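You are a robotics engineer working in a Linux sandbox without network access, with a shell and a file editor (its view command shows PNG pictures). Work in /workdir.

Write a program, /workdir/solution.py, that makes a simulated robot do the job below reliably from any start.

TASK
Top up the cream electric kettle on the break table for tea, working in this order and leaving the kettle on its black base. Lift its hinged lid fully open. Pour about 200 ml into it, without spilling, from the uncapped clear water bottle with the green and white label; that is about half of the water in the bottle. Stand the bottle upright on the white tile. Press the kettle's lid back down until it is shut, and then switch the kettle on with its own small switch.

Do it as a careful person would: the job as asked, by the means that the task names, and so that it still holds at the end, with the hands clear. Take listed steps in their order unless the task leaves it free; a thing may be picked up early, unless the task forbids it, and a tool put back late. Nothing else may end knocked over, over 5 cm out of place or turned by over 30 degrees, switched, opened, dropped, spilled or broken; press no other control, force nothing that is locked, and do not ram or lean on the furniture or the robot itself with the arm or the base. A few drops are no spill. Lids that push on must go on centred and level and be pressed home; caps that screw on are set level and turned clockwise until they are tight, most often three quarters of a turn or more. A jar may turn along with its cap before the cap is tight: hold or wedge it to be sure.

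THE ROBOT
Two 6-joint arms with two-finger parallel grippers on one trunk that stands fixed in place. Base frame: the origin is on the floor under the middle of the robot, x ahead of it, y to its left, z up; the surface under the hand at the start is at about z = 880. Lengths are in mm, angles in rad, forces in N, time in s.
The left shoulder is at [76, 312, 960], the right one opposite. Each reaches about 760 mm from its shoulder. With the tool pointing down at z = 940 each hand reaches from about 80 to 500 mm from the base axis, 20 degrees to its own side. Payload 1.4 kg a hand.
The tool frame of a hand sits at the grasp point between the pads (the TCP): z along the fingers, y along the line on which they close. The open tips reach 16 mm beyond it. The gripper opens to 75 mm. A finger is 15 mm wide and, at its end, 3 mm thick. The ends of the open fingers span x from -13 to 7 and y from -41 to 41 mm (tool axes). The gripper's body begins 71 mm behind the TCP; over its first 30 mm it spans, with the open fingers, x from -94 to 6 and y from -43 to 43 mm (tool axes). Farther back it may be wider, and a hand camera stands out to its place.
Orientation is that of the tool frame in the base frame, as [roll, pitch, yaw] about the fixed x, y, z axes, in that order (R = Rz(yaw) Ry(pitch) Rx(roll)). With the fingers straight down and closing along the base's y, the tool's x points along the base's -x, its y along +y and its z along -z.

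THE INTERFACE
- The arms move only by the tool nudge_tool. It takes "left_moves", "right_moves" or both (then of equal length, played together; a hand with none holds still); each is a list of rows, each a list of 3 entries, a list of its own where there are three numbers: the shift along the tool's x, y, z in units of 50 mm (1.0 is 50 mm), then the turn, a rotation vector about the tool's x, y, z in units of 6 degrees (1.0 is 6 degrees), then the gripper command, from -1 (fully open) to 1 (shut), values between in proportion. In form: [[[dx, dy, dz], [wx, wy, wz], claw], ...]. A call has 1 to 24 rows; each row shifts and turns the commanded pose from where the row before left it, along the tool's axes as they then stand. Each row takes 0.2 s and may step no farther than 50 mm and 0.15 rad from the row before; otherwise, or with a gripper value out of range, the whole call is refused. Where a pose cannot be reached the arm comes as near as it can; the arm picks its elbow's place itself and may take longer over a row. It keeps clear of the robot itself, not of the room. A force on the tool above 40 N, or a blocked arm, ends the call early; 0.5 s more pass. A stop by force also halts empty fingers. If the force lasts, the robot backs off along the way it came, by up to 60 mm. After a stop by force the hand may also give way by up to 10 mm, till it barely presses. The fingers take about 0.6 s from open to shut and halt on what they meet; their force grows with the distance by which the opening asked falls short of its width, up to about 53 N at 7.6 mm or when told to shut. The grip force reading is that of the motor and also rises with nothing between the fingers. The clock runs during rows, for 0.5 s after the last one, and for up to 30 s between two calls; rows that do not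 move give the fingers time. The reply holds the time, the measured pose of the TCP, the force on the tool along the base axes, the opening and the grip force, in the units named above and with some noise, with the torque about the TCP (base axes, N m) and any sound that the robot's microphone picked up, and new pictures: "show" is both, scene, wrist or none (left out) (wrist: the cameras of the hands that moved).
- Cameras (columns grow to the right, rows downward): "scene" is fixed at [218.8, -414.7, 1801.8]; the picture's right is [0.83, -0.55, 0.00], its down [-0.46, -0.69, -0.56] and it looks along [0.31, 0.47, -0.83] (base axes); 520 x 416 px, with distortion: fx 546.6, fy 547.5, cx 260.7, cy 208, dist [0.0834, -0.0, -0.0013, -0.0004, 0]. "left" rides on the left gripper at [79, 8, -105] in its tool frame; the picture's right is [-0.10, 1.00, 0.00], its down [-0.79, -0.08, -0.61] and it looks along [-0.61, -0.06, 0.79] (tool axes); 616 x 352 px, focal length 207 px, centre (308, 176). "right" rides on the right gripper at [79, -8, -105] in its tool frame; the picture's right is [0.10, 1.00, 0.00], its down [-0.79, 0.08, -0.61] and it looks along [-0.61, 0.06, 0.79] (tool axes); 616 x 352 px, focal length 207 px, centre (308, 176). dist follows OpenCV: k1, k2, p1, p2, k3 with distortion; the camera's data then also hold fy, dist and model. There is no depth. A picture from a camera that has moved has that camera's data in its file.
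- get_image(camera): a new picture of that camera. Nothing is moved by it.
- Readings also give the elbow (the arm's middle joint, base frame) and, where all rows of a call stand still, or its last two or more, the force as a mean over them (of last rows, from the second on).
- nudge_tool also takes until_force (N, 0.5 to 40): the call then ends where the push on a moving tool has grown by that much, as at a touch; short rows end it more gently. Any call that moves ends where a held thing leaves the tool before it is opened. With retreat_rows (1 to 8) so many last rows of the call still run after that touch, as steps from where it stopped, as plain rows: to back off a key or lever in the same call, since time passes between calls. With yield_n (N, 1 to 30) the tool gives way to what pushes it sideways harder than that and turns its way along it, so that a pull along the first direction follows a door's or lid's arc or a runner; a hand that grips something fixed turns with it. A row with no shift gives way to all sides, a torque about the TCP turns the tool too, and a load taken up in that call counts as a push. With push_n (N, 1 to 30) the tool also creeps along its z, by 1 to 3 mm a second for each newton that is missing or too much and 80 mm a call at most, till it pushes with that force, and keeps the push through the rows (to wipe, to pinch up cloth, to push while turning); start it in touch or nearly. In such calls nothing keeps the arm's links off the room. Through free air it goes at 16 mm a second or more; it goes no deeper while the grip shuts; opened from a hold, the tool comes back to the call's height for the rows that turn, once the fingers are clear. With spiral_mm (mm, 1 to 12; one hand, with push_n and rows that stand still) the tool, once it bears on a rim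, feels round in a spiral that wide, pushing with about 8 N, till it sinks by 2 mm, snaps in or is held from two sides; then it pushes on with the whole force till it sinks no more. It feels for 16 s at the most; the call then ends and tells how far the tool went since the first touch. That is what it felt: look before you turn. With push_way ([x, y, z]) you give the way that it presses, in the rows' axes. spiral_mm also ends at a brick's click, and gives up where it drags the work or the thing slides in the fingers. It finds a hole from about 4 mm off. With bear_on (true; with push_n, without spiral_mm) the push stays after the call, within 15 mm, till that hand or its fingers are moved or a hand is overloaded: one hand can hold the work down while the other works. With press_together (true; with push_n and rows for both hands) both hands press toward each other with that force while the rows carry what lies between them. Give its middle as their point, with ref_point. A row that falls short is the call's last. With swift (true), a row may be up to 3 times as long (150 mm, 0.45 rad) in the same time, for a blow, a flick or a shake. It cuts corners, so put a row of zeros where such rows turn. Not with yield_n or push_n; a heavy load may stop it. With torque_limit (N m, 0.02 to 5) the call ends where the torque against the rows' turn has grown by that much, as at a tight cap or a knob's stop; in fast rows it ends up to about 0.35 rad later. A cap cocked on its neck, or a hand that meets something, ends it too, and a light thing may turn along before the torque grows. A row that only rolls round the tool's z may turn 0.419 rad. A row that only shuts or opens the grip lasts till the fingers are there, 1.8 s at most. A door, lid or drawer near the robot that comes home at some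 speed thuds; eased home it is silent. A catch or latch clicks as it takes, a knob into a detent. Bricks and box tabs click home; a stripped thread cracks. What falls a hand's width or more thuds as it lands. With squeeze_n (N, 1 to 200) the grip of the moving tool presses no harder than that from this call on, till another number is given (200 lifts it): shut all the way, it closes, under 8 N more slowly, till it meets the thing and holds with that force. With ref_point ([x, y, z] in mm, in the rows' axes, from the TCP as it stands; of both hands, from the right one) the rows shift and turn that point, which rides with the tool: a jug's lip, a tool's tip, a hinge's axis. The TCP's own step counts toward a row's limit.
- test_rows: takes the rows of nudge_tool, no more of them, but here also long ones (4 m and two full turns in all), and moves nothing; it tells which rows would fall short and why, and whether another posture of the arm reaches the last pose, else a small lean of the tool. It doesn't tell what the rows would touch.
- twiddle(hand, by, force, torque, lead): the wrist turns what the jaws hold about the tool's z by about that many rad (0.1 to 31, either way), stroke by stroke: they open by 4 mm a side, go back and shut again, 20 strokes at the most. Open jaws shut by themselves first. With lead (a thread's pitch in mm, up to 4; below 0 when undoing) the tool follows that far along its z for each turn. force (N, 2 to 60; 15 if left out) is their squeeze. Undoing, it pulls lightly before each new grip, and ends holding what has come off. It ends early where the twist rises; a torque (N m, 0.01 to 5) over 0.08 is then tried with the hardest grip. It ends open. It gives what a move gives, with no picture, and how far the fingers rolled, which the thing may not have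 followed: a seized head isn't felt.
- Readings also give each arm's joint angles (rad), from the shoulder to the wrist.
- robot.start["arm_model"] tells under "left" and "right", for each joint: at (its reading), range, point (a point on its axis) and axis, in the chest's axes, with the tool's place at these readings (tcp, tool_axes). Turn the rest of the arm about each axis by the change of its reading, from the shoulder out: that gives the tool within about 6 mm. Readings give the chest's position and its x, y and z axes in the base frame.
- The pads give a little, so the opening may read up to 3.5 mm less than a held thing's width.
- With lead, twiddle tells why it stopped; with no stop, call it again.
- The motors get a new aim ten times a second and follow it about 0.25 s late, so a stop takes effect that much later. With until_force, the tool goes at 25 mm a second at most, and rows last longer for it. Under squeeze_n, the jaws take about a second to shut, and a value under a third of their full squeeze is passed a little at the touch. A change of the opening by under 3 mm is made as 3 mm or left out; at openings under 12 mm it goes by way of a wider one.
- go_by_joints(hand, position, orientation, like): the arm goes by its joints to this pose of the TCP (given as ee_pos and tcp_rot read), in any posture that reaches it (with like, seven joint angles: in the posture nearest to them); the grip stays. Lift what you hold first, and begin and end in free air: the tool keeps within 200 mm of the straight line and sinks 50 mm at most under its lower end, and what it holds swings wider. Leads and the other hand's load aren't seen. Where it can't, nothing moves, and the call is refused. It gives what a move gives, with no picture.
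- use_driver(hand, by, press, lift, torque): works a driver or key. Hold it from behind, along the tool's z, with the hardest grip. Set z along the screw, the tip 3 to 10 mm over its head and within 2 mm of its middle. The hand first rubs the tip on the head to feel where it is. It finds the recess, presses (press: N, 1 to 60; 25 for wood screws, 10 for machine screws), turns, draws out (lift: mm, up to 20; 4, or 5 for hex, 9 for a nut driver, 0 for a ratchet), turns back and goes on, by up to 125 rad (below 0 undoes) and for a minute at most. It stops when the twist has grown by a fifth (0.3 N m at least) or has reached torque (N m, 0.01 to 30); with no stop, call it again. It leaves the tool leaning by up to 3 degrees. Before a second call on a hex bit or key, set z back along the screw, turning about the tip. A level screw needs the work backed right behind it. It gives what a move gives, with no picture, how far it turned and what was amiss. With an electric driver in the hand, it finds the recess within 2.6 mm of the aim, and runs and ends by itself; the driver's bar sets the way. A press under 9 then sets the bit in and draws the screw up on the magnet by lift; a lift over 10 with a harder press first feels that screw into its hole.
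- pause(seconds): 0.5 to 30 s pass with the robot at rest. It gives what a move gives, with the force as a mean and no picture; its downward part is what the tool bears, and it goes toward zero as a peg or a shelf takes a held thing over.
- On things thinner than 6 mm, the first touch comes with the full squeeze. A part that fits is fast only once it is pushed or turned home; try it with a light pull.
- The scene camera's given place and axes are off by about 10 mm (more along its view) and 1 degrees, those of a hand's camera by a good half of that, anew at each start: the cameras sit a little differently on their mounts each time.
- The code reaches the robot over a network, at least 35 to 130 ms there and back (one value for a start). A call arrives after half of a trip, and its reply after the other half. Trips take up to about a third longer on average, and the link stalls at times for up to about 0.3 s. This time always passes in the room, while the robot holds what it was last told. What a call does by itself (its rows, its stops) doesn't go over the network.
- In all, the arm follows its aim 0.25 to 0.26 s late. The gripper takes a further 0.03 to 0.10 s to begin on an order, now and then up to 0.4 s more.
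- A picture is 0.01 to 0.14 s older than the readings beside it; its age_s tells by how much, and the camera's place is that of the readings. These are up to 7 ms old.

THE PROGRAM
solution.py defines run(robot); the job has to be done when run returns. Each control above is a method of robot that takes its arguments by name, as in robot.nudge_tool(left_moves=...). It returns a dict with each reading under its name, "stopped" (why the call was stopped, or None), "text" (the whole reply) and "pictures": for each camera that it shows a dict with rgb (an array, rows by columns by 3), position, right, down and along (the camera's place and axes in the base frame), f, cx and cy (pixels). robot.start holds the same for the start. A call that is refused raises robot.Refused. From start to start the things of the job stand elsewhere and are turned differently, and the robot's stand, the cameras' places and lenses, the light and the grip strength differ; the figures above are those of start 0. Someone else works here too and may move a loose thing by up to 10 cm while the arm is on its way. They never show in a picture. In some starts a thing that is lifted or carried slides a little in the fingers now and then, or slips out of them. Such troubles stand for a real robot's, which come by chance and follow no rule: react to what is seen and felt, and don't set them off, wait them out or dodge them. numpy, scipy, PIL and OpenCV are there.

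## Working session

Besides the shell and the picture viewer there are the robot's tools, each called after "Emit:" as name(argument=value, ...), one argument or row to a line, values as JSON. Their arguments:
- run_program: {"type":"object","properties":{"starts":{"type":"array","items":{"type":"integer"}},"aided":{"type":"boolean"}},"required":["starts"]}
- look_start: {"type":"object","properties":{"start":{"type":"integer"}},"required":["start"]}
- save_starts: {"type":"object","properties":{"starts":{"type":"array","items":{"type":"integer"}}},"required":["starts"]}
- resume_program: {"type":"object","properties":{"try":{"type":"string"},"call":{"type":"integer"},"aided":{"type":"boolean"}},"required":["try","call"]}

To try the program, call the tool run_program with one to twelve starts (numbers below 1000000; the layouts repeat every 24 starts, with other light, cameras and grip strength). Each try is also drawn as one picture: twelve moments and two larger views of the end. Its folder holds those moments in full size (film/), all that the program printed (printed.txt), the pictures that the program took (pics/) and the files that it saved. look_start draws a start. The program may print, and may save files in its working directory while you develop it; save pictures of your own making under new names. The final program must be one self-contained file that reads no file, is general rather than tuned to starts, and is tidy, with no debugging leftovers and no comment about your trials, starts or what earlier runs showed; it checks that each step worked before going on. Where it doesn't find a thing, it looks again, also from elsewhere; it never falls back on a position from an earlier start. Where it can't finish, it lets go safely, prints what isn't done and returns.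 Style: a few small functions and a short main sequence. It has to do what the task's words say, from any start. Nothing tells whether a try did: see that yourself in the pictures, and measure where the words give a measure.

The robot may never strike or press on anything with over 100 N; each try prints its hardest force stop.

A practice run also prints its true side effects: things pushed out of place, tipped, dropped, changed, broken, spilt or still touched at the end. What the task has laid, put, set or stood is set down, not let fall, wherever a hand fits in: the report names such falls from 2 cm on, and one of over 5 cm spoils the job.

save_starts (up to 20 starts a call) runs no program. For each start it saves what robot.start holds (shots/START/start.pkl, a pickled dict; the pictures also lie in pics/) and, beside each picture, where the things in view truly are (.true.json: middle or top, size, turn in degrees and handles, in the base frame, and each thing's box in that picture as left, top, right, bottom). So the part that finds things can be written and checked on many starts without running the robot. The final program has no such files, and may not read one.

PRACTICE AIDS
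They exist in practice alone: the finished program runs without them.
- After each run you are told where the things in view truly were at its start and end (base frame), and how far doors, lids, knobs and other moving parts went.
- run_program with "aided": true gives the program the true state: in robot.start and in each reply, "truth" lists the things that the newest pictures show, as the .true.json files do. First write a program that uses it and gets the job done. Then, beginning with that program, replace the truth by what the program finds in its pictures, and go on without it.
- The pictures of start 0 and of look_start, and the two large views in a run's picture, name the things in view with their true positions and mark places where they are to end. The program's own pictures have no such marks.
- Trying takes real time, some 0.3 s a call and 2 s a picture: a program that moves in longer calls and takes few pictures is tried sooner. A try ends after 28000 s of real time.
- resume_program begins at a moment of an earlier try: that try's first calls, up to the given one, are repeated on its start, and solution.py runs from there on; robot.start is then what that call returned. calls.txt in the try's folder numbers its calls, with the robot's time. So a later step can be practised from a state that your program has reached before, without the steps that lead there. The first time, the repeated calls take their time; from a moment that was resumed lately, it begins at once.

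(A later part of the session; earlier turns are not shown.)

```bash
cd /workdir; cat src/a_geom.py src/b_shapes.py src/c_arm.py
```

```text
"""Top up the kettle: open its lid, pour 200 ml from the bottle, stand the bottle
on the tile, shut the lid and switch the kettle on.

Lengths are in mm, angles in rad, forces in N; poses are 4 x 4 matrices. Outlines of
the things are fitted to the hand cameras' pictures, which also calibrates the arms.
"""
from collections import namedtuple
from copy import copy
from itertools import product

import cv2
import numpy as np
from scipy.spatial.transform import Rotation

DEG = np.pi / 180
X, Y, Z = np.eye(3)
inv, norm = np.linalg.inv, np.linalg.norm

SIDES = ("left", "right")
TABLE = 880.0


class Trouble(Exception):
    """A step did not work."""


# ---------------------------------------------------------------- geometry

def pose(position=(0, 0, 0), turn=(0, 0, 0)):
    """The pose, or stack of poses, with this position and rotation vector."""
    position, turn = np.broadcast_arrays(position, turn)
    out = np.tile(np.eye(4), position.shape[:-1] + (1, 1))
    matrices = Rotation.from_rotvec(np.array(turn, float).reshape(-1, 3)).as_matrix()
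    out[..., :3, :3], out[..., :3, 3] = matrices.reshape(position.shape + (3,)), position
    return out


def place(frame, points):
    return np.asarray(points) @ frame[..., :3, :3].swapaxes(-1, -2) + frame[..., None, :3, 3]


def turn_of(matrices):
    rotation = matrices[..., :3, :3]
    return Rotation.from_matrix(rotation.reshape(-1, 3, 3)).as_rotvec().reshape(rotation.shape[:-1])


def swing(point, turn):
    """A rotation about an axis through the point."""
    return pose(point, turn) @ pose(-np.asarray(point))


def aim(position, yaw, pitch, roll=0):
    """A tool pose that heads to yaw and points down by pitch, in degrees."""
    return pose(position, yaw * DEG * Z) @ pose(turn=(90 + pitch) * DEG * Y) @ pose(turn=roll * DEG * Z)


class Chain:
    """The kinematics of one arm. Every method also takes stacks of postures or poses."""
    JOINTS = [0, 1, 3, 4, 5, 6]

    def __init__(self, model, chest):
        self.at, self.limits, points, axes = (np.array(model[key], float)[self.JOINTS]
                                              for key in ("at", "range", "point", "axis"))
        self.easy = self.limits + [0.06, -0.06]
        self.easy[2, 0] = 0.45
        self.points, self.axes = points + chest, axes / norm(axes, axis=1, keepdims=True)
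        self.twists = np.zeros((6, 4, 4))
        self.twists[:, :3, :3] = np.cross(np.eye(3), self.axes[:, None])
        self.twists[:, :3, 3] = np.cross(self.points, self.axes)
        self.home = pose(np.add(model["tcp"], chest),
                         Rotation.from_matrix(np.transpose(model["tool_axes"])).as_rotvec())

    def forward(self, q):
        """The tool's pose, and a point on each joint's axis and its direction."""
        angle = (q - self.at)[..., None, None]
        links = np.eye(4) + np.sin(angle) * self.twists + (1 - np.cos(angle)) * (self.twists @ self.twists)
        for i in range(1, 6):
            links[..., i, :, :] = links[..., i - 1, :, :] @ links[..., i, :, :]
        points = place(links, self.points[:, None])[..., 0, :]
        axes = (links[..., :3, :3] @ self.axes[..., None])[..., 0]
        return links[..., 5, :, :] @ self.home, points, axes

    def tool(self, q):
        return self.forward(q)[0]

    def solve(self, goal, seed=(0, 0.5, 1.3, 0, 1.57, 0), limits=None):
        """The posture for a tool pose, short of the joints' ends and of full stretch, and by how many mm it misses."""
        limits = self.easy if limits is None else limits
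        q = np.broadcast_to(seed, goal.shape[:-2] + (6,))
        for _ in range(60):
            tool, points, axes = self.forward(q)
            error = np.concatenate([(goal - tool)[..., :3, 3], 200 * turn_of(goal @ inv(tool))], -1)
            if abs(error).max() < 0.01:
                break
            slope = np.concatenate([np.cross(axes, tool[..., None, :3, 3] - points), 200 * axes], -1)
            step = np.linalg.solve(slope @ slope.swapaxes(-1, -2) + 25 * np.eye(6), slope @ error[..., None])[..., 0]
            q = np.clip(q + step / np.maximum(1, abs(step).max(-1, keepdims=True) / 0.3), *limits.T)
        return q, norm(error, axis=-1)


# ---------------------------------------------------------------- what things look like

# Colours are given as brightness and yellowness.
BLACK, DARK, CREAM, WHITE, CLEAR, YELLOW = (35, 0), (80, 5), (190, 45), (215, 10), (150, 30), (150, 170)
WALL, WOOD = (175, 10), (145, 85)

HINGE, KNOB, LID_OPEN = np.array([0, -62, 215.]), np.array([0, 13, 234.]), 82
SWITCH, SWITCH_LAMP = np.array([-99, -57, 42.]), np.array([-92, -53, 34.])
BOTTLE_TOP, TILE_TOP = 213, 8


def loft(loops, colours, backdrop, frame=np.eye(4)):
    """Four-sided faces between loops of points, with a colour for each band of faces."""
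    loops = place(frame, loops)
    bands, count = len(loops) - 1, loops.shape[1]
    ahead = np.roll(loops, -1, 1)
    corners = np.stack([loops[:-1], ahead[:-1], ahead[1:], loops[1:]], 2).reshape(-1, 4, 3)
    index = np.arange(bands * count).reshape(bands, count)
    below, beside = np.vstack([index[:1], index[:-1]]), np.roll(index, 1, 1)
    tint = np.broadcast_to(colours, (bands, 2)).repeat(count, 0) - backdrop
    return corners, np.stack([below, beside], -1).reshape(-1, 2), tint


def lathe(profile, colours, backdrop, frame=np.eye(4), count=40):
    angles = np.arange(count) * 2 * np.pi / count
    loops = [np.c_[r * np.cos(angles), r * np.sin(angles), np.full(count, z)] for r, z in profile]
    return loft(loops, colours, backdrop, frame)


def block(sections, colour, backdrop, frame=np.eye(4)):
    """A closed solid through rectangles (x from, x to, y from, y to, z)."""
    loops = np.array([[(a, c, z), (b, c, z), (b, d, z), (a, d, z)] for a, b, c, d, z in sections], float)
    ends = loops[[0, -1]].mean(1, keepdims=True).repeat(4, 1)
    return loft(np.vstack([ends[:1], loops, ends[1:]]), colour, backdrop, frame)


def tube(path, radius, colour, backdrop):
    """A bar along a path of (y, z) points."""
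    path, angles = np.c_[np.zeros(len(path)), path], np.arange(16)[:, None] * np.pi / 8
    across = np.cross(np.gradient(path, axis=0), X)
    across /= norm(across, axis=1, keepdims=True)
    return loft(path[:, None] + radius * (np.cos(angles) * X + np.sin(angles) * across[:, None]), colour, backdrop)


class Shape:
    """The faces of a thing, in its own frame."""

    def __init__(self, *parts):
        first = np.cumsum([0] + [len(part[0]) for part in parts])
        self.corners = np.vstack([part[0] for part in parts])
        self.neighbours = np.vstack([part[1] + offset for part, offset in zip(parts, first)])
        self.tint = np.vstack([part[2] for part in parts])
        self.middles = self.corners.mean(1)
        self.normals = np.cross(self.corners[:, 2] - self.corners[:, 0], self.corners[:, 3] - self.corners[:, 1])

    def facing(self, eye):
        return (self.normals * (eye - self.middles)).sum(1) > 0

    def outline(self, eye, spacing):
        """Points on the edges seen from the eye, each edge's direction and the change of colour across it."""
        shown = self.tint * self.facing(eye)[:, None]
        contrast = shown[:, None] - shown[self.neighbours]
        face, side = np.nonzero(contrast.any(-1))
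        start = self.corners[face, 3 * side]
        span = self.corners[face, 1 - side] - start
        length = norm(span, axis=1)
        run = np.cumsum(length)
        marks = np.arange(spacing / 2, run[-1], spacing)
        edge = np.searchsorted(run, marks)
        way = span[edge] / length[edge, None]
        return start[edge] + span[edge] - way * (run[edge] - marks)[:, None], way, contrast[face, side][edge]


def lid_parts(angle):
    turned = swing(HINGE, angle * DEG * X)
    return (lathe([(0, 210.5), (58, 210.5), (58, 216.2), (40, 220.3), (0, 222.4)], BLACK, WALL, turned),
            lathe([(5, 222), (5, 232), (11, 234), (11, 239.4), (7, 240.8), (0, 240.8)], BLACK, WALL,
                  turned @ pose(KNOB * Y), 16))


def kettle_shape(lid_angle):
    """The kettle on its base, with its handle toward -y."""
    body = [(79.5, 31.4), (76.9, 57), (74.2, 82), (71.4, 108), (68.5, 133), (65.5, 159), (62.3, 184), (59, 210.4)]
    handle = [(-59, 193.5), (-80, 193.5), (-97, 193.5), (-110, 190.5), (-119, 181), (-122.4, 168), (-125, 120),
              (-127.3, 87), (-124, 74), (-116, 64), (-104, 58), (-76, 50.5)]
    gauge = [[(-x, 27.5, z), (-x - 5, 3.5, z)] for x, z in ((73.3, 48), (69.2, 84), (64.8, 121), (60.2, 157.5))]
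    return Shape(lathe([(0, 0), (89.5, 0), (89.5, 22), (79.5, 22), *body, (0, 210.4)],
                       [BLACK] * 4 + [CREAM] * 7 + [BLACK], WALL),
                 tube(handle, 11, BLACK, WALL), loft(gauge, DARK, CREAM), *lid_parts(lid_angle))


def bottle_shape():
    profile = [(0, 0), (28.3, 0), (32.4, 6), (32.4, 35), (32.4, 63), (32.4, 65.5), (32.4, 88), (32.4, 111),
               (32.4, 128.5), (25.8, 152), (19.4, 170), (15, 188), (15, 197.5), (15.4, 203), (15, BOTTLE_TOP)]
    colours = [CLEAR] * 4 + [DARK, WHITE, WHITE] + [CLEAR] * 5 + [YELLOW, CLEAR]
    return Shape(lathe(profile, colours, WOOD, count=24))


def tile_shape():
    return Shape(block([(-75, 75, -37.5, 37.5, z) for z in (0, TILE_TOP)], WHITE, WOOD))


def hand_shapes(opening):
    sections, half = [(-47, 5.7, 20.9, -45), (-26.4, 5.4, 7.4, -12), (-6.5, 5.4, 2.6, 14.8)], max(opening / 2 + 30, 45)
    fingers = [block([(a, b, *sorted([side * opening / 2, side * (opening / 2 + thick)]), z)
                      for a, b, thick, z in sections], BLACK, WALL) for side in (-1, 1)]
    palm = block([(-94, 7, -half, half, z) for z in (-120, -70, -44)], BLACK, WALL)
    return {"fingers": Shape(*fingers), "palm": Shape(palm)}


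# ---------------------------------------------------------------- driving an arm

class Arm:
    """One arm. Its joints are soft, so each command is offset by the give that the load will cause."""
    STIFFNESS = np.array([80, 80, 80, 10, 10, 10]) * 1000.0

    def __init__(self, robot, side):
        self.robot, self.side = robot, side
        self.chain = Chain(robot.start["arm_model"][side], robot.start["chest position"])
        self.heard, self.errors, self.trim = "", np.zeros(6), np.zeros(6)
        self.read(robot.start)
        self.command, self.goal, self.grip = self.reading, self.reading, -1.0
        self.weight, self.centre, self.push = 0, np.zeros(3), 0
        camera = np.eye(4)
        camera[:3] = np.transpose([robot.start["pictures"][side][key] for key in ("right", "down", "along", "position")])
        seat = inv(self.chain.tool(self.reading)) @ camera
        self.seat = pose(seat[:3, 3], turn_of(seat))

    def read(self, reply):
        """The tool's pose is read more steadily than the joints are, so the posture is taken from it."""
        tool = pose(reply[self.side + "_ee_pos"], Rotation.from_euler("xyz", reply[self.side + "_tcp_rot"]).as_rotvec())
        joints = np.array(reply[self.side + "_joint angles"])[Chain.JOINTS]
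        self.reading = self.chain.solve(tool, joints, joints[:, None] + [-0.05, 0.05])[0]
        self.opening = reply[self.side + "_opening"]
        self.heard += " ".join(line for line in reply["text"].splitlines() if line.startswith("heard"))

    @property
    def posture(self):
        return self.reading + self.errors

    @property
    def tool(self):
        return self.chain.tool(self.posture)

    def levers(self, q, spot):
        """The torque at each joint that holds up one newton at a spot in the tool's frame."""
        tool, points, axes = self.chain.forward(q)
        return np.cross(axes, place(tool, [spot]) - points)[..., 2]

    def commands(self, q):
        torque = self.weight * self.levers(q, self.centre) - self.push * self.levers(q, np.zeros(3))
        return np.clip(q - self.errors + self.trim + torque / self.STIFFNESS, *(self.chain.limits + [0.01, -0.01]).T)

    def play(self, commands, still=2, **options):
        tools = self.chain.tool(np.vstack([self.command, commands]))
        rows = [[(move[:3, 3] / 50).tolist(), (turn_of(move) / (6 * DEG)).tolist(), self.grip]
                for move in inv(tools[:-1]) @ tools[1:]] + [[[0, 0, 0], [0, 0, 0], self.grip]] * still
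        reply = self.robot.nudge_tool(**{self.side + "_moves": rows}, **options)
        self.read(reply)
        self.command = commands[-1]
        if reply["stopped"] or "out of reach" in reply["text"]:
            self.trim, self.push, self.goal = np.zeros(6), 0, self.posture
            self.command = self.commands(self.goal)
            raise Trouble(f"the {self.side} arm stopped early: {reply['stopped'] or 'out of reach'}")

    def drive(self, postures, speed):
        """Go through the postures, at up to speed mm a row, starting and stopping gently."""
        self.goal = postures[-1]
        commands = np.vstack([self.command, self.commands(postures)])
        tools = self.chain.tool(commands)
        moves = inv(tools[:-1]) @ tools[1:]
        run = np.r_[0, np.cumsum(np.maximum(norm(moves[:, :3, 3], axis=1), 300 * norm(turn_of(moves), axis=1)) + 1e-6)]
        calls = int(run[-1] / speed / 14) + 1
        ease = np.linspace(0, 1, int(1.5 * run[-1] / speed / calls) + 2)[1:]
        for call in range(calls):
            marks = (call + ease ** 2 * (3 - 2 * ease)) * run[-1] / calls
            self.play(np.transpose([np.interp(marks, run, joint) for joint in commands.T]))

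    def follow(self, poses, speed=12):
        """Take the tool through poses that lie close together."""
        postures, misses = self.chain.solve(np.reshape(poses, (-1, 4, 4)), self.posture)
        if misses.max() > 6:
            raise Trouble(f"the {self.side} arm cannot reach far enough")
        self.drive(postures, speed)

    def slide(self, goal, speed=12):
        """Take the tool along a straight line."""
        start = self.chain.tool(self.goal)
        steps = np.linspace(0, 1, 6)[1:, None]
        self.follow(pose(start[:3, 3] + steps * (goal - start)[:3, 3], steps * turn_of(goal @ inv(start)))
                    @ pose(turn=turn_of(start)), speed)

    def settle(self, within=1.5):
        """Make up for the joints' friction till the tool is where it was sent."""
        for _ in range(4):
            if norm((self.tool - self.chain.tool(self.goal))[:3, 3]) < within:
                break
            self.trim = (self.trim + 0.7 * (self.goal - self.posture)).clip(-0.05, 0.05)
            self.drive(self.goal[None], 10)

    def set_grip(self, opening, squeeze=200):
        self.grip = 1 - opening / 37.5
        self.play(self.command[None], still=6, squeeze_n=squeeze)

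    def weigh(self, repeats=4):
        """The load in grams, from the wrist's give. Easing in from both sides cancels the joint's friction."""
        rest, gives = self.command, []
        for way in (1, -1) * repeats:
            self.play(rest + np.outer([0.6, 1, 0.75, 0.5, 0.25, 0], [0, 0, 0, way * 2.5 * DEG, 0, 0]), still=3)
            gives.append((rest - self.reading)[3])
        return np.mean(gives) * self.STIFFNESS[3] / self.levers(self.posture, self.centre)[3] / 9.81e-3

    def balls(self, q, opening):
        """Centres and radii of balls that enclose the arm and its hand."""
        tool, points, _ = self.chain.forward(q)
        links = [points[..., i, :] * (1 - t) + points[..., i + 1, :] * t for i in (1, 2) for t in np.arange(1, 6) / 5]
        half = opening / 2
        hand = np.array([(x, side * y, z, r) for side in (-1, 1) for x, y, z, r in (
            (-3, half + 2, 7, 9), (-10, half + 4, -12, 16), (-20, half + 9, -38, 24), (-16, half + 8, -65, 25),
            (-48, half + 8, -65, 25), (-72, 20, -88, 28), (-20, 20, -90, 28))]
            + [(-44, 0, -130, 40), (30, 0, -125, 20), (79, self.seat[1, 3], -110, 24)])
        centres = np.concatenate([np.stack(links, -2), points[..., 4:, :], place(tool, hand[:, :3])], -2)
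        return centres, np.r_[[42] * 12, hand[:, 3]]
```

```bash
cd /workdir; cat src/d_see.py
```

```text
# ---------------------------------------------------------------- seeing

def sample(image, pixels):
    pixels = pixels.astype(np.float32)
    return cv2.remap(image, pixels[..., 0], pixels[..., 1], cv2.INTER_LINEAR)


class View:
    """A hand camera's picture, as slopes of brightness and yellowness."""

    def __init__(self, side, picture):
        self.side, self.focal = side, picture["f"]
        self.centre = np.array([picture["cx"], picture["cy"]]) - 0.5
        rgb = picture["rgb"].astype(np.float32)
        self.size = np.array(rgb.shape[1::-1])
        colour = np.dstack([rgb.mean(2), rgb[..., 0] - rgb[..., 2]]) * (200 / float(np.percentile(rgb, 90)))
        self.yellowness = colour[..., 1].copy()
        self.sharp, soft = (np.dstack([cv2.Sobel(cv2.GaussianBlur(colour, (0, 0), blur), -1, *way, scale=1 / 8)
                                       for way in ((1, 0), (0, 1))]) for blur in (0.5, 1.3))
        self.soft = soft / np.sqrt((soft ** 2).sum(2, keepdims=True) + 5 ** 2)

    def pixels(self, points):
        """Where points, given in the camera's frame, lie in the picture."""
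        return points[..., :2] / np.maximum(points[..., 2:], 10) * self.focal + self.centre

    def depths(self, seen_shapes):
        """A depth picture of shapes that stand at the given poses before the camera."""
        depth = np.full(self.size[::-1], np.inf, np.float32)
        faces = np.vstack([place(frame, shape.corners[shape.facing(inv(frame)[:3, 3])]) for shape, frame in seen_shapes])
        faces = faces[faces[..., 2].min(1) > 10]
        far, corners = faces[..., 2].max(1), np.rint(self.pixels(faces)).astype(np.int32)
        for i in np.argsort(-far):
            cv2.fillConvexPoly(depth, corners[i], far[i])
        return depth

    def outline(self, shape, frame, cover):
        """The shape's visible outline: points, pixels, normals and the slopes expected there."""
        distance = norm(place(frame, shape.middles[::8]), axis=1).mean()
        points, ways, contrast = shape.outline(inv(frame)[:3, 3], 2.5 * distance / self.focal)
        seen = place(frame, points)
        pixels = self.pixels(seen)
        along = self.pixels(place(frame, points + ways)) - pixels
        stretch = norm(along, axis=1, keepdims=True)
        normals = along[:, ::-1] * [1, -1] / (stretch + 1e-9)
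        weight = np.minimum(stretch * distance / self.focal, 1) / np.maximum(norm(contrast, axis=1, keepdims=True), 70)
        slopes = (normals[:, :, None] * (contrast * weight)[:, None]).reshape(-1, 4)
        column, row = np.rint(pixels.clip(0, self.size - 1)).astype(int).T
        visible = ((pixels > 3) & (pixels < self.size - 4)).all(1) & (seen[:, 2] > 30)
        visible &= cover[row, column] > seen[:, 2] - 5
        return points[visible], pixels[visible], normals[visible], slopes[visible]

    def best_shift(self, pixels, slopes, reach):
        """How well an outline fits the picture at best when shifted by up to reach pixels, and that shift."""
        if len(pixels) < 10:
            return 0, np.zeros(2)
        steps = np.arange(-(reach // 2), reach // 2 + 1) * 2
        shifts = np.stack(np.meshgrid(steps, steps), -1).reshape(-1, 2)
        fits = sample(self.soft, pixels + shifts[:, None]).reshape(len(shifts), -1) @ slopes.ravel()
        return fits.max(), shifts[fits.argmax()]

    def edges(self, pixels, normals, slopes, reach):
        """How far along its normal each outline point finds its edge, and how clearly (0 to 1)."""
        steps = np.arange(-reach, reach + 0.1, 0.5)
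        found = sample(self.sharp, pixels[:, None] + steps[:, None] * normals[:, None])
        response = (found * slopes[:, None]).sum(-1)
        rows = np.arange(len(pixels))
        best = (response * np.exp(-0.5 * (steps / reach) ** 2)).argmax(1).clip(1, len(steps) - 2)
        before, peak, after = (response[rows, best + k] for k in (-1, 0, 1))
        offsets = steps[best] + (0.25 * (after - before) / np.maximum(2 * peak - before - after, 1e-6)).clip(-0.5, 0.5)
        return offsets, np.maximum(peak, 0) / np.hypot(norm(found[rows, best], axis=1), 8)


class Belief:
    """Mean and covariance of all that is uncertain, six numbers for each name."""

    def __init__(self, names):
        self.part = {name: slice(6 * i, 6 * i + 6) for i, name in enumerate(names)}
        self.mean, self.cov = np.zeros(6 * len(names)), np.zeros((6 * len(names),) * 2)

    def __getitem__(self, name):
        return self.mean[..., self.part[name]]

    def frame(self, name):
        return pose(self[name][..., :3], self[name][..., 3:])

    def but(self, mean, cov):
        other = copy(self)
        other.mean, other.cov = mean, cov
        return other

    def loosened(self, name, spread):
        cov = self.cov.copy()
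        cov[self.part[name], self.part[name]] += np.diag(np.square(spread))
        return self.but(self.mean, cov)

    def reset(self, name, value, spread):
        mean, cov, part = self.mean.copy(), self.cov.copy(), self.part[name]
        mean[part], cov[part], cov[:, part] = value, 0, 0
        return self.but(mean, cov).loosened(name, spread)

    def tied(self, name, source):
        order = np.arange(len(self.mean))
        order[self.part[name]] = order[self.part[source]]
        return self.but(self.mean[order], self.cov[np.ix_(order, order)])

    def updated(self, guess, slopes, misses, weights, tolerance):
        """The belief after measurements that are linearised at the guess; outliers count little."""
        change = guess.mean - self.mean
        misses = misses + slopes @ change
        for _ in range(5):
            weighted = slopes.T * (weights / (1 + ((misses - slopes @ change) / tolerance) ** 2))
            cov = np.linalg.solve(np.eye(len(change)) + self.cov @ weighted @ slopes, self.cov)
            change = cov @ weighted @ misses
        return self.but(self.mean + change, (cov + cov.T) / 2)


# x range, y range, step and turns to search through; the share of the outline that confirms a thing, and that finds it
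Search = namedtuple("Search", "x y step turns confirms finds")
SEARCH = {"kettle": Search((550, 900), (-400, 250), 50, (-30, 0, 30), 0.35, 0.5),
          "tile": Search((300, 700), (-400, 300), 30, range(0, 180, 12), 0.25, 0.42),
          "bottle": Search((330, 760), (-380, 320), 15, (0,), 0.22, 0.3)}


class Scene:
    """Where the things stand and where the hands truly are."""

    def __init__(self, robot):
        self.robot, self.arms = robot, {side: Arm(robot, side) for side in SIDES}
        self.belief = Belief([*SIDES, *(side + " camera" for side in SIDES), *SEARCH, "room"])
        for side in SIDES:
            self.belief = self.belief.loosened(side, np.array([0.7, 1, 1.5, 2.5, 2, 2.5]) * DEG)
            self.belief = self.belief.loosened(side + " camera", [3.5, 3.5, 6] + [0.3 * DEG] * 3)
        self.shapes = {"kettle": kettle_shape(0), "tile": tile_shape(), "bottle": bottle_shape()}
        self.known, self.carried, self.views, self.lid = set(), {}, [], 0
        self.pictured = {side: arm.reading for side, arm in self.arms.items()}

    def tool(self, side, belief):
        return self.arms[side].chain.tool(self.arms[side].reading + belief[side])

    def frame(self, name, belief=None):
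        """The pose of a thing. For one in a hand, the belief holds how far it has slid."""
        belief = belief or self.belief
        own = belief.frame(name) if name in belief.part else np.eye(4)
        if name not in self.carried:
            return own
        side, hold = self.carried[name]
        return self.tool(side, belief) @ own @ hold

    def camera(self, view, belief):
        return self.tool(view.side, belief) @ self.arms[view.side].seat @ belief.frame(view.side + " camera")

    def seen(self, view, name, belief):
        return inv(self.camera(view, belief)) @ self.frame(name, belief)

    def accept(self, belief):
        self.belief = belief
        for side, arm in self.arms.items():
            arm.errors = belief[side]

    def photograph(self, sides=SIDES):
        """Take new pictures. The reading errors of an arm that has moved may have changed a little."""
        self.views = [View(side, self.robot.get_image(camera=side)["pictures"][side]) for side in sides]
        for side, arm in self.arms.items():
            moved = min(norm(arm.reading - self.pictured[side]) / 0.5 + 0.1, 1)
            self.belief = self.belief.loosened(side, [moved * (0.3 if arm.weight else 0.15) * DEG] * 6)
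            self.pictured[side] = arm.reading
            for name, shape in hand_shapes(arm.opening).items():
                name = f"{side} {name}"
                self.shapes[name], self.carried[name] = shape, (side, np.eye(4))
                self.known.add(name)

    def covers(self, name, views=None):
        """For each picture, the depths of all that may hide the thing."""
        return {view: cv2.erode(view.depths([(self.shapes[other], self.seen(view, other, self.belief))
                                             for other in sorted(self.known - {name})]), np.ones((5, 5)))
                for view in views or self.views}

    def slopes(self, view, name, points, belief):
        """How the points move in the picture with each number of the belief."""
        count = len(belief.mean)
        nudged = belief.but(belief.mean + 1e-4 * np.eye(count + 1, count, -1), None)
        pixels = view.pixels(place(self.seen(view, name, nudged), points))
        return np.moveaxis(pixels[1:] - pixels[0], 0, -1) / 1e-4

    def doubt(self, view, name, belief):
        """By how many pixels the thing may lie off its expected place in the picture."""
        slopes = self.slopes(view, name, self.shapes[name].middles.mean(0, keepdims=True), belief)[0]
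        return np.clip(3 * np.sqrt(np.diag(slopes @ belief.cov @ slopes.T).max()), 2, 44)

    def fit(self, name, shape, covers, prior, reach=None):
        """Fit the outline to the pictures. Gives the share of it that lies on edges, and the new belief."""
        belief, share = prior, 0
        for turn, near in enumerate((5, 4, 3, 2, 2)):
            found, length = [], 25
            for view, cover in covers.items():
                frame = self.seen(view, name, belief)
                points, pixels, normals, slopes = view.outline(shape, frame, np.minimum(cover, view.depths([(shape, frame)])))
                if len(points) >= 10:
                    shift = view.best_shift(pixels, slopes, 0 if turn else reach or self.doubt(view, name, prior))[1]
                    offsets, clear = view.edges(pixels + shift, normals, slopes, near)
                    found.append((np.einsum("pa,pas->ps", normals, self.slopes(view, name, points, belief)),
                                  offsets + normals @ shift, clear))
                    length += norm(slopes, axis=1).sum()
            if not found:
                return 0, prior
            slopes, misses, clear = map(np.concatenate, zip(*found))
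            share = (clear * np.exp(-0.5 * misses ** 2)).sum() / length
            belief = prior.updated(belief, slopes, misses, clear ** 2, near / 3 if turn else 6)
        return share, belief

    def likely_places(self, name, covers, reach):
        """The few places on the table where the thing's outline fits the pictures best."""
        x, y, step, turns = SEARCH[name][:4]
        places = np.array(list(product(range(*x, step), range(*y, step), [TABLE], [0], [0], np.radians(turns))))
        fits, lengths = np.zeros(len(places)), np.full(len(places), 25.0)
        for view, cover in covers.items():
            for i, frame in enumerate(inv(self.camera(view, self.belief)) @ pose(places[:, :3], places[:, 3:])):
                _, pixels, _, slopes = view.outline(self.shapes[name], frame, cover)
                fits[i] += view.best_shift(pixels, slopes, reach)[0]
                lengths[i] += norm(slopes, axis=1).sum()
        places = places[np.argsort(-fits / lengths)]
        for _ in range(4):
            yield places[0]
            places = places[norm(places - places[0], axis=1) > 1.5 * step]

    def confirm(self, name):
        """Is the thing in the pictures where it is expected? Gives the share of its outline found there, else 0."""
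        if name not in self.known:
            return 0
        share, belief = self.fit(name, self.shapes[name], self.covers(name), self.belief)
        if share < SEARCH[name].confirms:
            return 0
        self.accept(belief)
        return share

    def find(self, name):
        """Is the thing in the pictures, where it is expected or anywhere else on the table?"""
        search, before = SEARCH[name], self.belief
        best = self.confirm(name)
        if best < search.finds + 0.1:
            covers, reach = self.covers(name), 36 if name == "kettle" else search.step / 3
            spread = [search.step, search.step, 1, 0, 0, 0 if name == "bottle" else 12 * DEG]
            for spot in self.likely_places(name, covers, reach):
                share, belief = self.fit(name, self.shapes[name], covers, before.reset(name, spot, spread), reach)
                if share > max(search.finds, best + 0.03):
                    best = share
                    self.accept(belief.tied("room", name) if name == "kettle" and name not in self.known else belief)
            if best:
                self.known.add(name)
        return best > 0

    def calibrate_cameras(self):
        """Find from the fingers in the pictures how each camera sits on its hand."""
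        for view in self.views:
            name = view.side + " fingers"
            share, belief = self.fit(name, self.shapes[name], self.covers(name, [view]), self.belief)
            if share > 0.45:
                self.accept(belief)

    def lid_angle(self):
        """Whether the lid is seen shut or open: its angle, or None if the pictures do not tell."""
        covers = self.covers("kettle")
        shares = {angle: self.fit("kettle", Shape(*lid_parts(angle)), covers, self.belief, 2)[0] for angle in (0, LID_OPEN)}
        angle = max(shares, key=shares.get)
        if shares[angle] < 0.25:
            return None
        self.expect_lid(angle)
        return angle

    def expect_lid(self, angle):
        self.lid, self.shapes["kettle"] = angle, kettle_shape(angle)

    def lamp_is_lit(self):
        """Does the blue lamp on the switch shine in the newest picture?"""
        view = self.views[0]
        spot = place(self.seen(view, "kettle", self.belief), [SWITCH_LAMP])[0]
        size = int(24 * view.focal / spot[2])
        patch = cv2.getRectSubPix(view.yellowness, (size, size), tuple(view.pixels(spot)))
        return np.percentile(patch, 5) < -15
```

```bash
cd /workdir; cat src/e_plan.py src/f_task.py
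```

```text
# ---------------------------------------------------------------- keeping clear

# Upright rounded boxes: middle x and y, half length and half width, radius, top above the table.
ROOM = [(100, 0, 500, 900, 0, TILE_TOP),  # table; the room is measured from the kettle's base
        (350, 0, 200, 900, 0, 900),  # wall and sockets
        (-200, -470, 207, 256, 0, 275), (-420, -600, 30, 110, 0, 275),  # microwave and its handle
        (-100, 252, 0, 0, 46, 113), (-280, 332, 0, 0, 60, 82), (-280, 472, 0, 0, 60, 82), (72, 552, 55, 130, 0, 190)]
UNSEEN_ROOM = [(800, 0, 500, 900, 0, 270)]
TRUNK = [(0, 0, 60, 170, 30, 60)]
KETTLE = [(0, 0, 0, 0, 90, 30), (0, 0, 0, 0, 79, 90), (0, 0, 0, 0, 73, 150), (0, 2, 0, 0, 66, 211),
          (0, -95, 0, 32, 12, 205)]
LID = {0: [(0, 0, 0, 0, 58, 222), (0, 13, 0, 0, 12, 241)], LID_OPEN: [(0, -60, 48, 8, 12, 337)]}
BOTTLE = [(0, 0, 0, 0, 33, 145), (0, 0, 0, 0, 25, 175), (0, 0, 0, 0, 16, BOTTLE_TOP)]
BOTTLE_BALLS = np.array([(0, 0, 34, 38), (0, 0, 80, 34), (0, 0, 125, 34), (0, 0, 165, 24), (0, 0, 200, 18)])


def gaps(centres, radii, frame, boxes):
    """The least distance from the balls to each of the boxes."""
    boxes, centres = np.array(boxes, float), place(inv(frame), centres)[..., None, :]
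    outside = abs(centres[..., :2] - boxes[:, :2]) - boxes[:, 2:4]
    aside = norm(np.maximum(outside, 0), axis=-1) + np.minimum(outside.max(-1), 0) - boxes[:, 4]
    above = centres[..., 2] - boxes[:, 5]
    distance = np.hypot(np.maximum(aside, 0), np.maximum(above, 0)) + np.minimum(np.maximum(aside, above), 0)
    return (distance - radii[:, None]).min(-2)


class Cell(Scene):
    """The scene, with moves that keep clear of what is in it."""

    def __init__(self, robot):
        super().__init__(robot)
        self.random = np.random.default_rng(0)

    def clearance(self, arm, q, opening, hold=None, touch=""):
        """For each posture, the gap to each obstacle but the one to be touched. Hold: a bottle's pose in the hand."""
        centres, radii = arm.balls(q, opening)
        if hold is not None:
            centres = np.concatenate([centres, place(arm.chain.tool(q) @ hold, BOTTLE_BALLS[:, :3])], -2)
            radii = np.r_[radii, BOTTLE_BALLS[:, 3]]
        obstacles = [(pose(TABLE * Z), UNSEEN_ROOM)]
        if "kettle" in self.known:
            obstacles = [(pose(self.belief["room"][:3]), ROOM), (self.frame("kettle"), KETTLE + LID[self.lid] * (touch != "lid"))]
        if "bottle" in self.known and "bottle" not in self.carried and touch != "bottle":
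            obstacles.append((self.frame("bottle"), BOTTLE))
        other = self.arms[SIDES[arm.side == "left"]]
        others, other_radii = other.balls(other.posture, other.opening)
        apart = norm(centres[..., None, :] - others[3::2], axis=-1) - radii[:, None] - other_radii[3::2] - 20
        return np.concatenate([gaps(centres, radii, *obstacle) for obstacle in obstacles]
                              + [gaps(centres[..., 10:, :], radii[10:], pose(TABLE * Z), TRUNK), apart.min((-1, -2))[..., None]], -1)

    def hold(self, arm):
        """The bottle's pose in the arm's tool frame, if it holds it."""
        if self.carried.get("bottle", ("",))[0] == arm.side:
            return inv(arm.tool) @ self.frame("bottle")

    def rate(self, arm, poses, opening, **how):
        """A cost for each of several runs of tool poses: infinite if out of reach or in something's way."""
        q, misses = arm.chain.solve(poses)
        room = self.clearance(arm, q, opening, **how).min(1)
        strain = 30 * (q[..., 4] - np.pi / 2) ** 2 + 300 * np.maximum(0.9 - q[..., 2], 0) + 20 * misses
        cost = (np.maximum(40 - room, 0) ** 2).sum(1) / 4 + strain.max(1)
        return np.where((room.min(1) > 0) & (misses.max(1) < 3), cost, np.inf)

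    def route(self, arm, goal):
        """A smooth path of postures to the goal that stays clear of things and keeps a held bottle upright."""
        start, hold, t = arm.posture, self.hold(arm), np.linspace(0, 1, 20)[:, None]
        ends = self.clearance(arm, np.array([start, goal]), arm.opening, hold).min(0)
        bends, spread = np.zeros((1, 2, 6)), 0.5
        for _ in range(12):
            paths = start + (goal - start) * t + 3 * t * (1 - t) * ((1 - t) * bends[:, :1] + t * bends[:, 1:])
            paths[:, 1:] = paths[:, 1:].clip(*arm.chain.easy.T)
            room = self.clearance(arm, paths, arm.opening, hold)
            cost = (np.maximum(45 - room, 0) ** 2 + 30 * np.maximum(np.minimum(ends, 20) - room, 0) ** 2).sum((1, 2))
            tilt = 0 if hold is None else np.arccos((arm.chain.tool(paths) @ hold)[..., 2, 2].clip(-1, 1)).max(1) / DEG
            order = np.argsort(cost + 100 * np.maximum(tilt - 20, 0) ** 2 + 1000 * (bends ** 2).sum((1, 2)))
            if len(bends) == 1 and (room >= np.minimum(ends, 40) - 1).all() and np.all(tilt < 20):
                break
            spread = spread if len(bends) == 1 else 0.5 * spread + 0.5 * bends[order[:8]].std(0)
            bends = np.vstack([bends[order[:3]], bends[order[:8]].mean(0) + spread * self.random.normal(size=(60, 2, 6))])
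        if (room[order[0]] < np.minimum(ends, 10) - 4).any():
            raise Trouble(f"no clear way for the {arm.side} arm")
        return paths[order[0]]

    def travel(self, arm, goal):
        arm.trim = np.zeros(6)
        arm.drive(self.route(arm, arm.chain.solve(goal)[0])[1:], 22 if arm.weight else 35)


# ---------------------------------------------------------------- looking round

# Tool poses above everything on the table: x, distance from the middle, z, pitch, roll.
REST = (270, 170, 1185, 49, 0)
LOOKOUTS = [(280, 170, 1190, 38, 0), (380, 190, 1205, 35, 25), (320, 150, 1200, 44, -30), REST,
            (260, 110, 1180, 45, 20), (400, 260, 1200, 38, 0), (250, 240, 1180, 50, -15), REST]


def look_from(cell, arm, lookout=REST):
    x, y, z, pitch, roll = lookout
    side = 1 if arm.side == "left" else -1
    towards = cell.belief["room"][:2] - [100, 0] if "kettle" in cell.known else (650, -50)
    yaw = np.arctan2(towards[1] - side * y, towards[0] - x) / DEG
    cell.travel(arm, aim((x, side * y, z), yaw, pitch, side * roll))


def raise_arms(cell):
    """Draw each hand up and back in its own upright plane, which is free."""
    for arm in cell.arms.values():
        arm.drive(np.linspace(arm.posture, [arm.posture[0], -0.25, 1.2, 1.45, np.pi / 2, 0], 10), 35)


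def survey(cell, names, least=1):
    """Look from at least so many places, and from more till all the named things are seen."""
    missing = list(names)
    for count, lookout in enumerate(LOOKOUTS, 1):
        for arm in cell.arms.values():
            look_from(cell, arm, lookout)
        cell.photograph()
        cell.calibrate_cameras()
        for name in names:
            if name == "kettle" or count >= least and "kettle" in cell.known:
                if cell.find(name) and name in missing:
                    missing.remove(name)
        if count >= least and not missing:
            break
    for arm in cell.arms.values():
        look_from(cell, arm)
    if missing:
        raise Trouble("cannot see the " + " or the ".join(missing))


def approach(cell, name, runs, rate, sides=SIDES, watch=False):
    """Bring the best suited hand to the first pose of the best run, given in the thing's frame, and look again.

    Starts anew where the thing has been moved meanwhile. Gives the arm and the run.
    """
    for _ in range(4):
        frame = cell.frame(name)
        costs = np.array([rate(cell.arms[side], frame @ runs) for side in sides])
        if np.isinf(costs.min()):
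            raise Trouble(f"no free way to the {name}")
        side, best = np.unravel_index(costs.argmin(), costs.shape)
        arm = cell.arms[sides[side]]
        cell.travel(arm, frame @ runs[best, 0])
        cell.photograph(SIDES if watch else [arm.side])
        if name != "kettle":
            cell.confirm("kettle")
        seen = cell.find(name)
        if seen and norm((cell.frame(name) - frame)[:3, 3]) < 30:
            return arm, runs[best]
        look_from(cell, arm)
        if not seen:
            survey(cell, ["kettle", name][name == "kettle":])
    raise Trouble(f"the {name} is not where it was seen")


# ---------------------------------------------------------------- the lid

def lid_turn(angles):
    return swing(HINGE, np.multiply.outer(angles, DEG * X))


def swing_lid(cell, end):
    """Take the lid by its knob, turn it about its hinge to the end angle, let go and draw back."""
    start, away = cell.lid, pose((-28, 0, -70))
    grips = np.array([aim(KNOB, yaw, pitch) @ pose(-short * Z)
                      for yaw, pitch, short in product(range(-30, 55, 5), (-7, -2, 3, 8), (0, 8))])
    arc = lid_turn(np.linspace(start, end, 4)) @ grips[:, None]
    runs = np.concatenate([arc[:, :1] @ away, arc, arc[:, -1:] @ away], 1)
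    shallow = 10 * norm(grips[:, :3, 3] - KNOB, axis=1)
    arm, run = approach(cell, "kettle", runs, lambda arm, poses: cell.rate(arm, poses, 44, touch="lid") + shallow)
    kettle, grip = cell.frame("kettle"), lid_turn(-start) @ run[1]
    arm.set_grip(44)
    arm.slide(kettle @ run[1] @ pose((-6, 0, -22)))
    arm.settle()
    arm.slide(kettle @ run[1])
    arm.settle()
    arm.heard = ""
    try:
        arm.set_grip(0, squeeze=10)
        if arm.opening < 6:
            raise Trouble("the fingers missed the knob")
        arm.follow(kettle @ lid_turn(np.linspace(start, end + 5 if end else -2, 12)) @ grip, 14)
        if end == 0:
            arm.push = 3
            arm.drive(arm.goal[None], 4)
            arm.push = 0
            arm.follow(kettle @ grip, 6)
        cell.expect_lid(end)
    finally:
        arm.set_grip(40)
        arm.slide(arm.tool @ away)
    return arm


def set_lid(cell, angle):
    arm = swing_lid(cell, angle)
    look_from(cell, arm)
    cell.photograph()
    cell.confirm("kettle")
    if cell.lid_angle() != angle:
        raise Trouble("the lid is not seen " + ("open" if angle else "shut"))


# ---------------------------------------------------------------- the bottle

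GRIP_HEIGHT, GRIP_PITCH, GRIP_BACK = 105, 15, np.array([-90, 0, 20])
GRIP = aim(GRIP_HEIGHT * Z, 0, GRIP_PITCH)
HEADINGS = pose(turn=np.outer(np.arange(-100, 101, 6) * DEG, Z))
POUR_ML = 200
# The most water (ml) that the bottle keeps at each tilt (degrees).
TILTS, KEPT = [50, 65, 71, 75, 79, 82, 85, 89, 95, 105], [470, 420, 391, 374, 330, 292, 249, 178, 85, 0]


def side_runs(base):
    """For each heading, the hand's poses at a bottle that stands at the base: behind it, at it, and lifted."""
    return base @ HEADINGS[:, None] @ pose([GRIP_BACK, GRIP_BACK / 2, (0, 0, 0), 45 * Z]) @ GRIP


def pour_runs(tilts):
    """For each heading, the bottle's poses beside the kettle as it tips to the right, its mouth over the opening."""
    return HEADINGS[:, None] @ pose((0, 122, 288), np.multiply.outer(tilts, DEG * X)) @ pose(-GRIP_HEIGHT * Z)


def pour_costs(cell, arm, hold):
    poses = cell.frame("kettle") @ pour_runs([0, 45, 70, 95]) @ inv(hold)
    return cell.rate(arm, poses, 58, hold=hold, touch="bottle")


def take_bottle(cell, pouring):
    """Grip the bottle from the side, with a hand that can also do the rest, and lift it."""
    def rate(arm, poses):
        later = cell.rate(arm, side_runs(pose(cell.belief["tile"][:3] + TILE_TOP * Z)), 75, touch="bottle").min()
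        return cell.rate(arm, poses, 75, touch="bottle") + later + (pour_costs(cell, arm, inv(GRIP)).min() if pouring else 0)

    for arm in cell.arms.values():
        if arm.opening < 70:
            arm.set_grip(75)
    arm, run = approach(cell, "bottle", side_runs(np.eye(4)), rate, watch=True)
    arm.slide(cell.frame("bottle") @ run[2] @ inv(GRIP) @ pose(GRIP_BACK * [0.6, 0, 0]) @ GRIP)
    arm.settle()
    cell.photograph([arm.side])
    if not cell.confirm("bottle"):
        arm.slide(cell.frame("bottle") @ run[0])
        raise Trouble("the bottle is no longer before the hand")
    arm.slide(cell.frame("bottle") @ run[2])
    arm.settle(3)
    arm.set_grip(0)
    if not 45 < arm.opening < 68:
        arm.set_grip(75)
        arm.slide(cell.frame("bottle") @ run[0])
        raise Trouble("the fingers missed the bottle")
    lifted, hold = cell.frame("bottle") @ run[3], inv(GRIP)
    cell.carried["bottle"] = arm.side, hold
    cell.belief = cell.belief.reset("bottle", 0, [3, 0.3, 2, 0.3 * DEG, DEG, 0.3 * DEG])
    arm.weight, arm.centre = 4.2 - cell.poured * 9.81e-3, place(hold, [70 * Z])[0]
    arm.slide(lifted, 8)
    return arm


def check_hold(cell, arm, sides):
    """See how the bottle sits in the fingers now; it may have slid."""
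    if arm.opening < 20:
        raise Trouble("the bottle has slipped out")
    cell.belief = cell.belief.loosened("bottle", [4, 0, 1.5, 0, 2 * DEG, 0])
    cell.photograph(sides)
    cell.confirm("kettle")
    cell.confirm("bottle")


def tip_bottle(cell, arm, heading, tilt):
    """Tip the bottle slowly to the tilt, let it run out, and right it again. Gives the tilt that was reached."""
    def move(start, end, speed):
        arm.follow(cell.frame("kettle") @ pour_runs(np.linspace(start, end, 6))[heading] @ inv(cell.hold(arm)), speed)

    move(0, 45, 30)
    arm.settle(4)
    move(45, max(tilt - 12, 50), 14)
    for stage in (tilt - 6, tilt):
        arm.weight = min(arm.weight, (np.interp(stage, TILTS, KEPT) + 15) * 9.81e-3)
        move(stage - 6, stage, 4)
    arm.read(cell.robot.pause(seconds=6))
    reached = np.arccos(cell.frame("bottle")[2, 2]) / DEG
    move(tilt, tilt - 20, 20)
    move(tilt - 20, 0, 30)
    return reached


def pour(cell, arm):
    """Pour in a few goes, weighing the bottle in between, till the amount is in the kettle."""
    check_hold(cell, arm, [arm.side])
    costs = pour_costs(cell, arm, cell.hold(arm))
    if np.isinf(costs.min()):
        raise Trouble("no free place to pour from")
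    heading = costs.argmin()
    ready = pour_runs([0])[heading, 0]
    cell.travel(arm, cell.frame("kettle") @ ready @ inv(cell.hold(arm)))
    check_hold(cell, arm, SIDES)
    if cell.lid_angle() != LID_OPEN:
        raise Trouble("the lid is not open")
    full, tilt = arm.weigh() + cell.poured, 80
    for _ in range(5):
        tip_bottle(cell, arm, heading, tilt)
        left = arm.weigh()
        cell.poured = full - left
        if cell.poured > POUR_ML - 15:
            return
        check_hold(cell, arm, [arm.side])
        wanted = POUR_ML - cell.poured if cell.poured > 20 else 100
        tilt = np.interp(np.interp(tilt, TILTS, KEPT) - wanted, KEPT[::-1], TILTS[::-1])
    raise Trouble("too little water comes out")


def set_down(cell, arm, base):
    """Lower the held bottle till it stands at the base pose, let go and draw back."""
    arm.slide(base @ pose(12 * Z) @ inv(cell.hold(arm)))
    arm.settle(2.5)
    arm.slide(base @ inv(cell.hold(arm)), 4)
    arm.weight, arm.push = 0, 0.5
    arm.drive(arm.goal[None], 4)
    spot, tool = cell.frame("bottle")[:2, 3], arm.tool
    arm.push = 0
    arm.follow(tool, 6)
    arm.set_grip(75)
    del cell.carried["bottle"]
    cell.belief = cell.belief.reset("bottle", [*spot, base[2, 3], 0, 0, 0], [6, 6, 3, 0, 0, 0])
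    arm.slide(pose(base[:3, :3] @ GRIP_BACK) @ tool)


def stand_on_tile(cell, arm):
    for _ in range(3):
        middle = pose(cell.belief["tile"][:3] + TILE_TOP * Z)
        costs = cell.rate(arm, side_runs(middle), 75)
        if np.isinf(costs.min()):
            raise Trouble("no free way to the tile")
        heading = HEADINGS[costs.argmin()]
        cell.travel(arm, middle @ heading @ pose(45 * Z) @ inv(cell.hold(arm)))
        check_hold(cell, arm, SIDES)
        cell.find("tile")
        if norm(cell.belief["tile"][:2] - middle[:2, 3]) < 25:
            break
    set_down(cell, arm, pose(cell.belief["tile"][:3] + TILE_TOP * Z) @ heading)
    cell.photograph()
    cell.confirm("kettle")
    cell.confirm("bottle")
    look_from(cell, arm)
    cell.photograph()
    if not all([cell.find(name) for name in ("kettle", "bottle", "tile")]):
        survey(cell, ["kettle", "bottle", "tile"])
    off = place(inv(cell.frame("tile")), [cell.belief["bottle"][:3]])[0]
    if abs(off[0]) > 45 or abs(off[1]) > 12:
        raise Trouble("the bottle is not seen on the tile")


# ---------------------------------------------------------------- the switch

def switch_on(cell):
    """Press the switch down with the shut fingertips, more firmly each time till it clicks, and look at its lamp."""
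    tips = np.array([aim(SWITCH, yaw, pitch) @ pose((-5, 0, -15))
                     for yaw, pitch in product(range(-60, 66, 6), (32, 42, 52))])
    back = np.array([pose(45 * Z - 40 * tip[:3, 2] * [1, 1, 0]) for tip in tips])
    runs = np.stack([back @ tips, pose(12 * Z) @ tips, pose(-8 * Z) @ tips], 1)
    arm, run = approach(cell, "kettle", runs, lambda arm, poses: cell.rate(arm, poses, 0))
    arm.set_grip(0, squeeze=15)
    kettle = cell.frame("kettle")
    arm.slide(kettle @ run[1])
    arm.settle()
    arm.heard = ""
    for arm.push in (0, 1, 2, 3, 4):
        arm.slide(kettle @ run[2], 4)
        if "click" in arm.heard:
            break
    arm.push = 0
    arm.slide(kettle @ run[1], 8)
    arm.slide(kettle @ run[0])
    cell.photograph([arm.side])
    lit = cell.confirm("kettle") and cell.lamp_is_lit()
    look_from(cell, arm)
    if not lit:
        raise Trouble("the switch's lamp is not lit")


def run(robot):
    cell = Cell(robot)
    cell.poured = 0
    raise_arms(cell)
    survey(cell, ["kettle", "tile", "bottle"], 4)
    set_lid(cell, LID_OPEN)
    arm = take_bottle(cell, True)
    pour(cell, arm)
    stand_on_tile(cell, arm)
    set_lid(cell, 0)
    switch_on(cell)
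```

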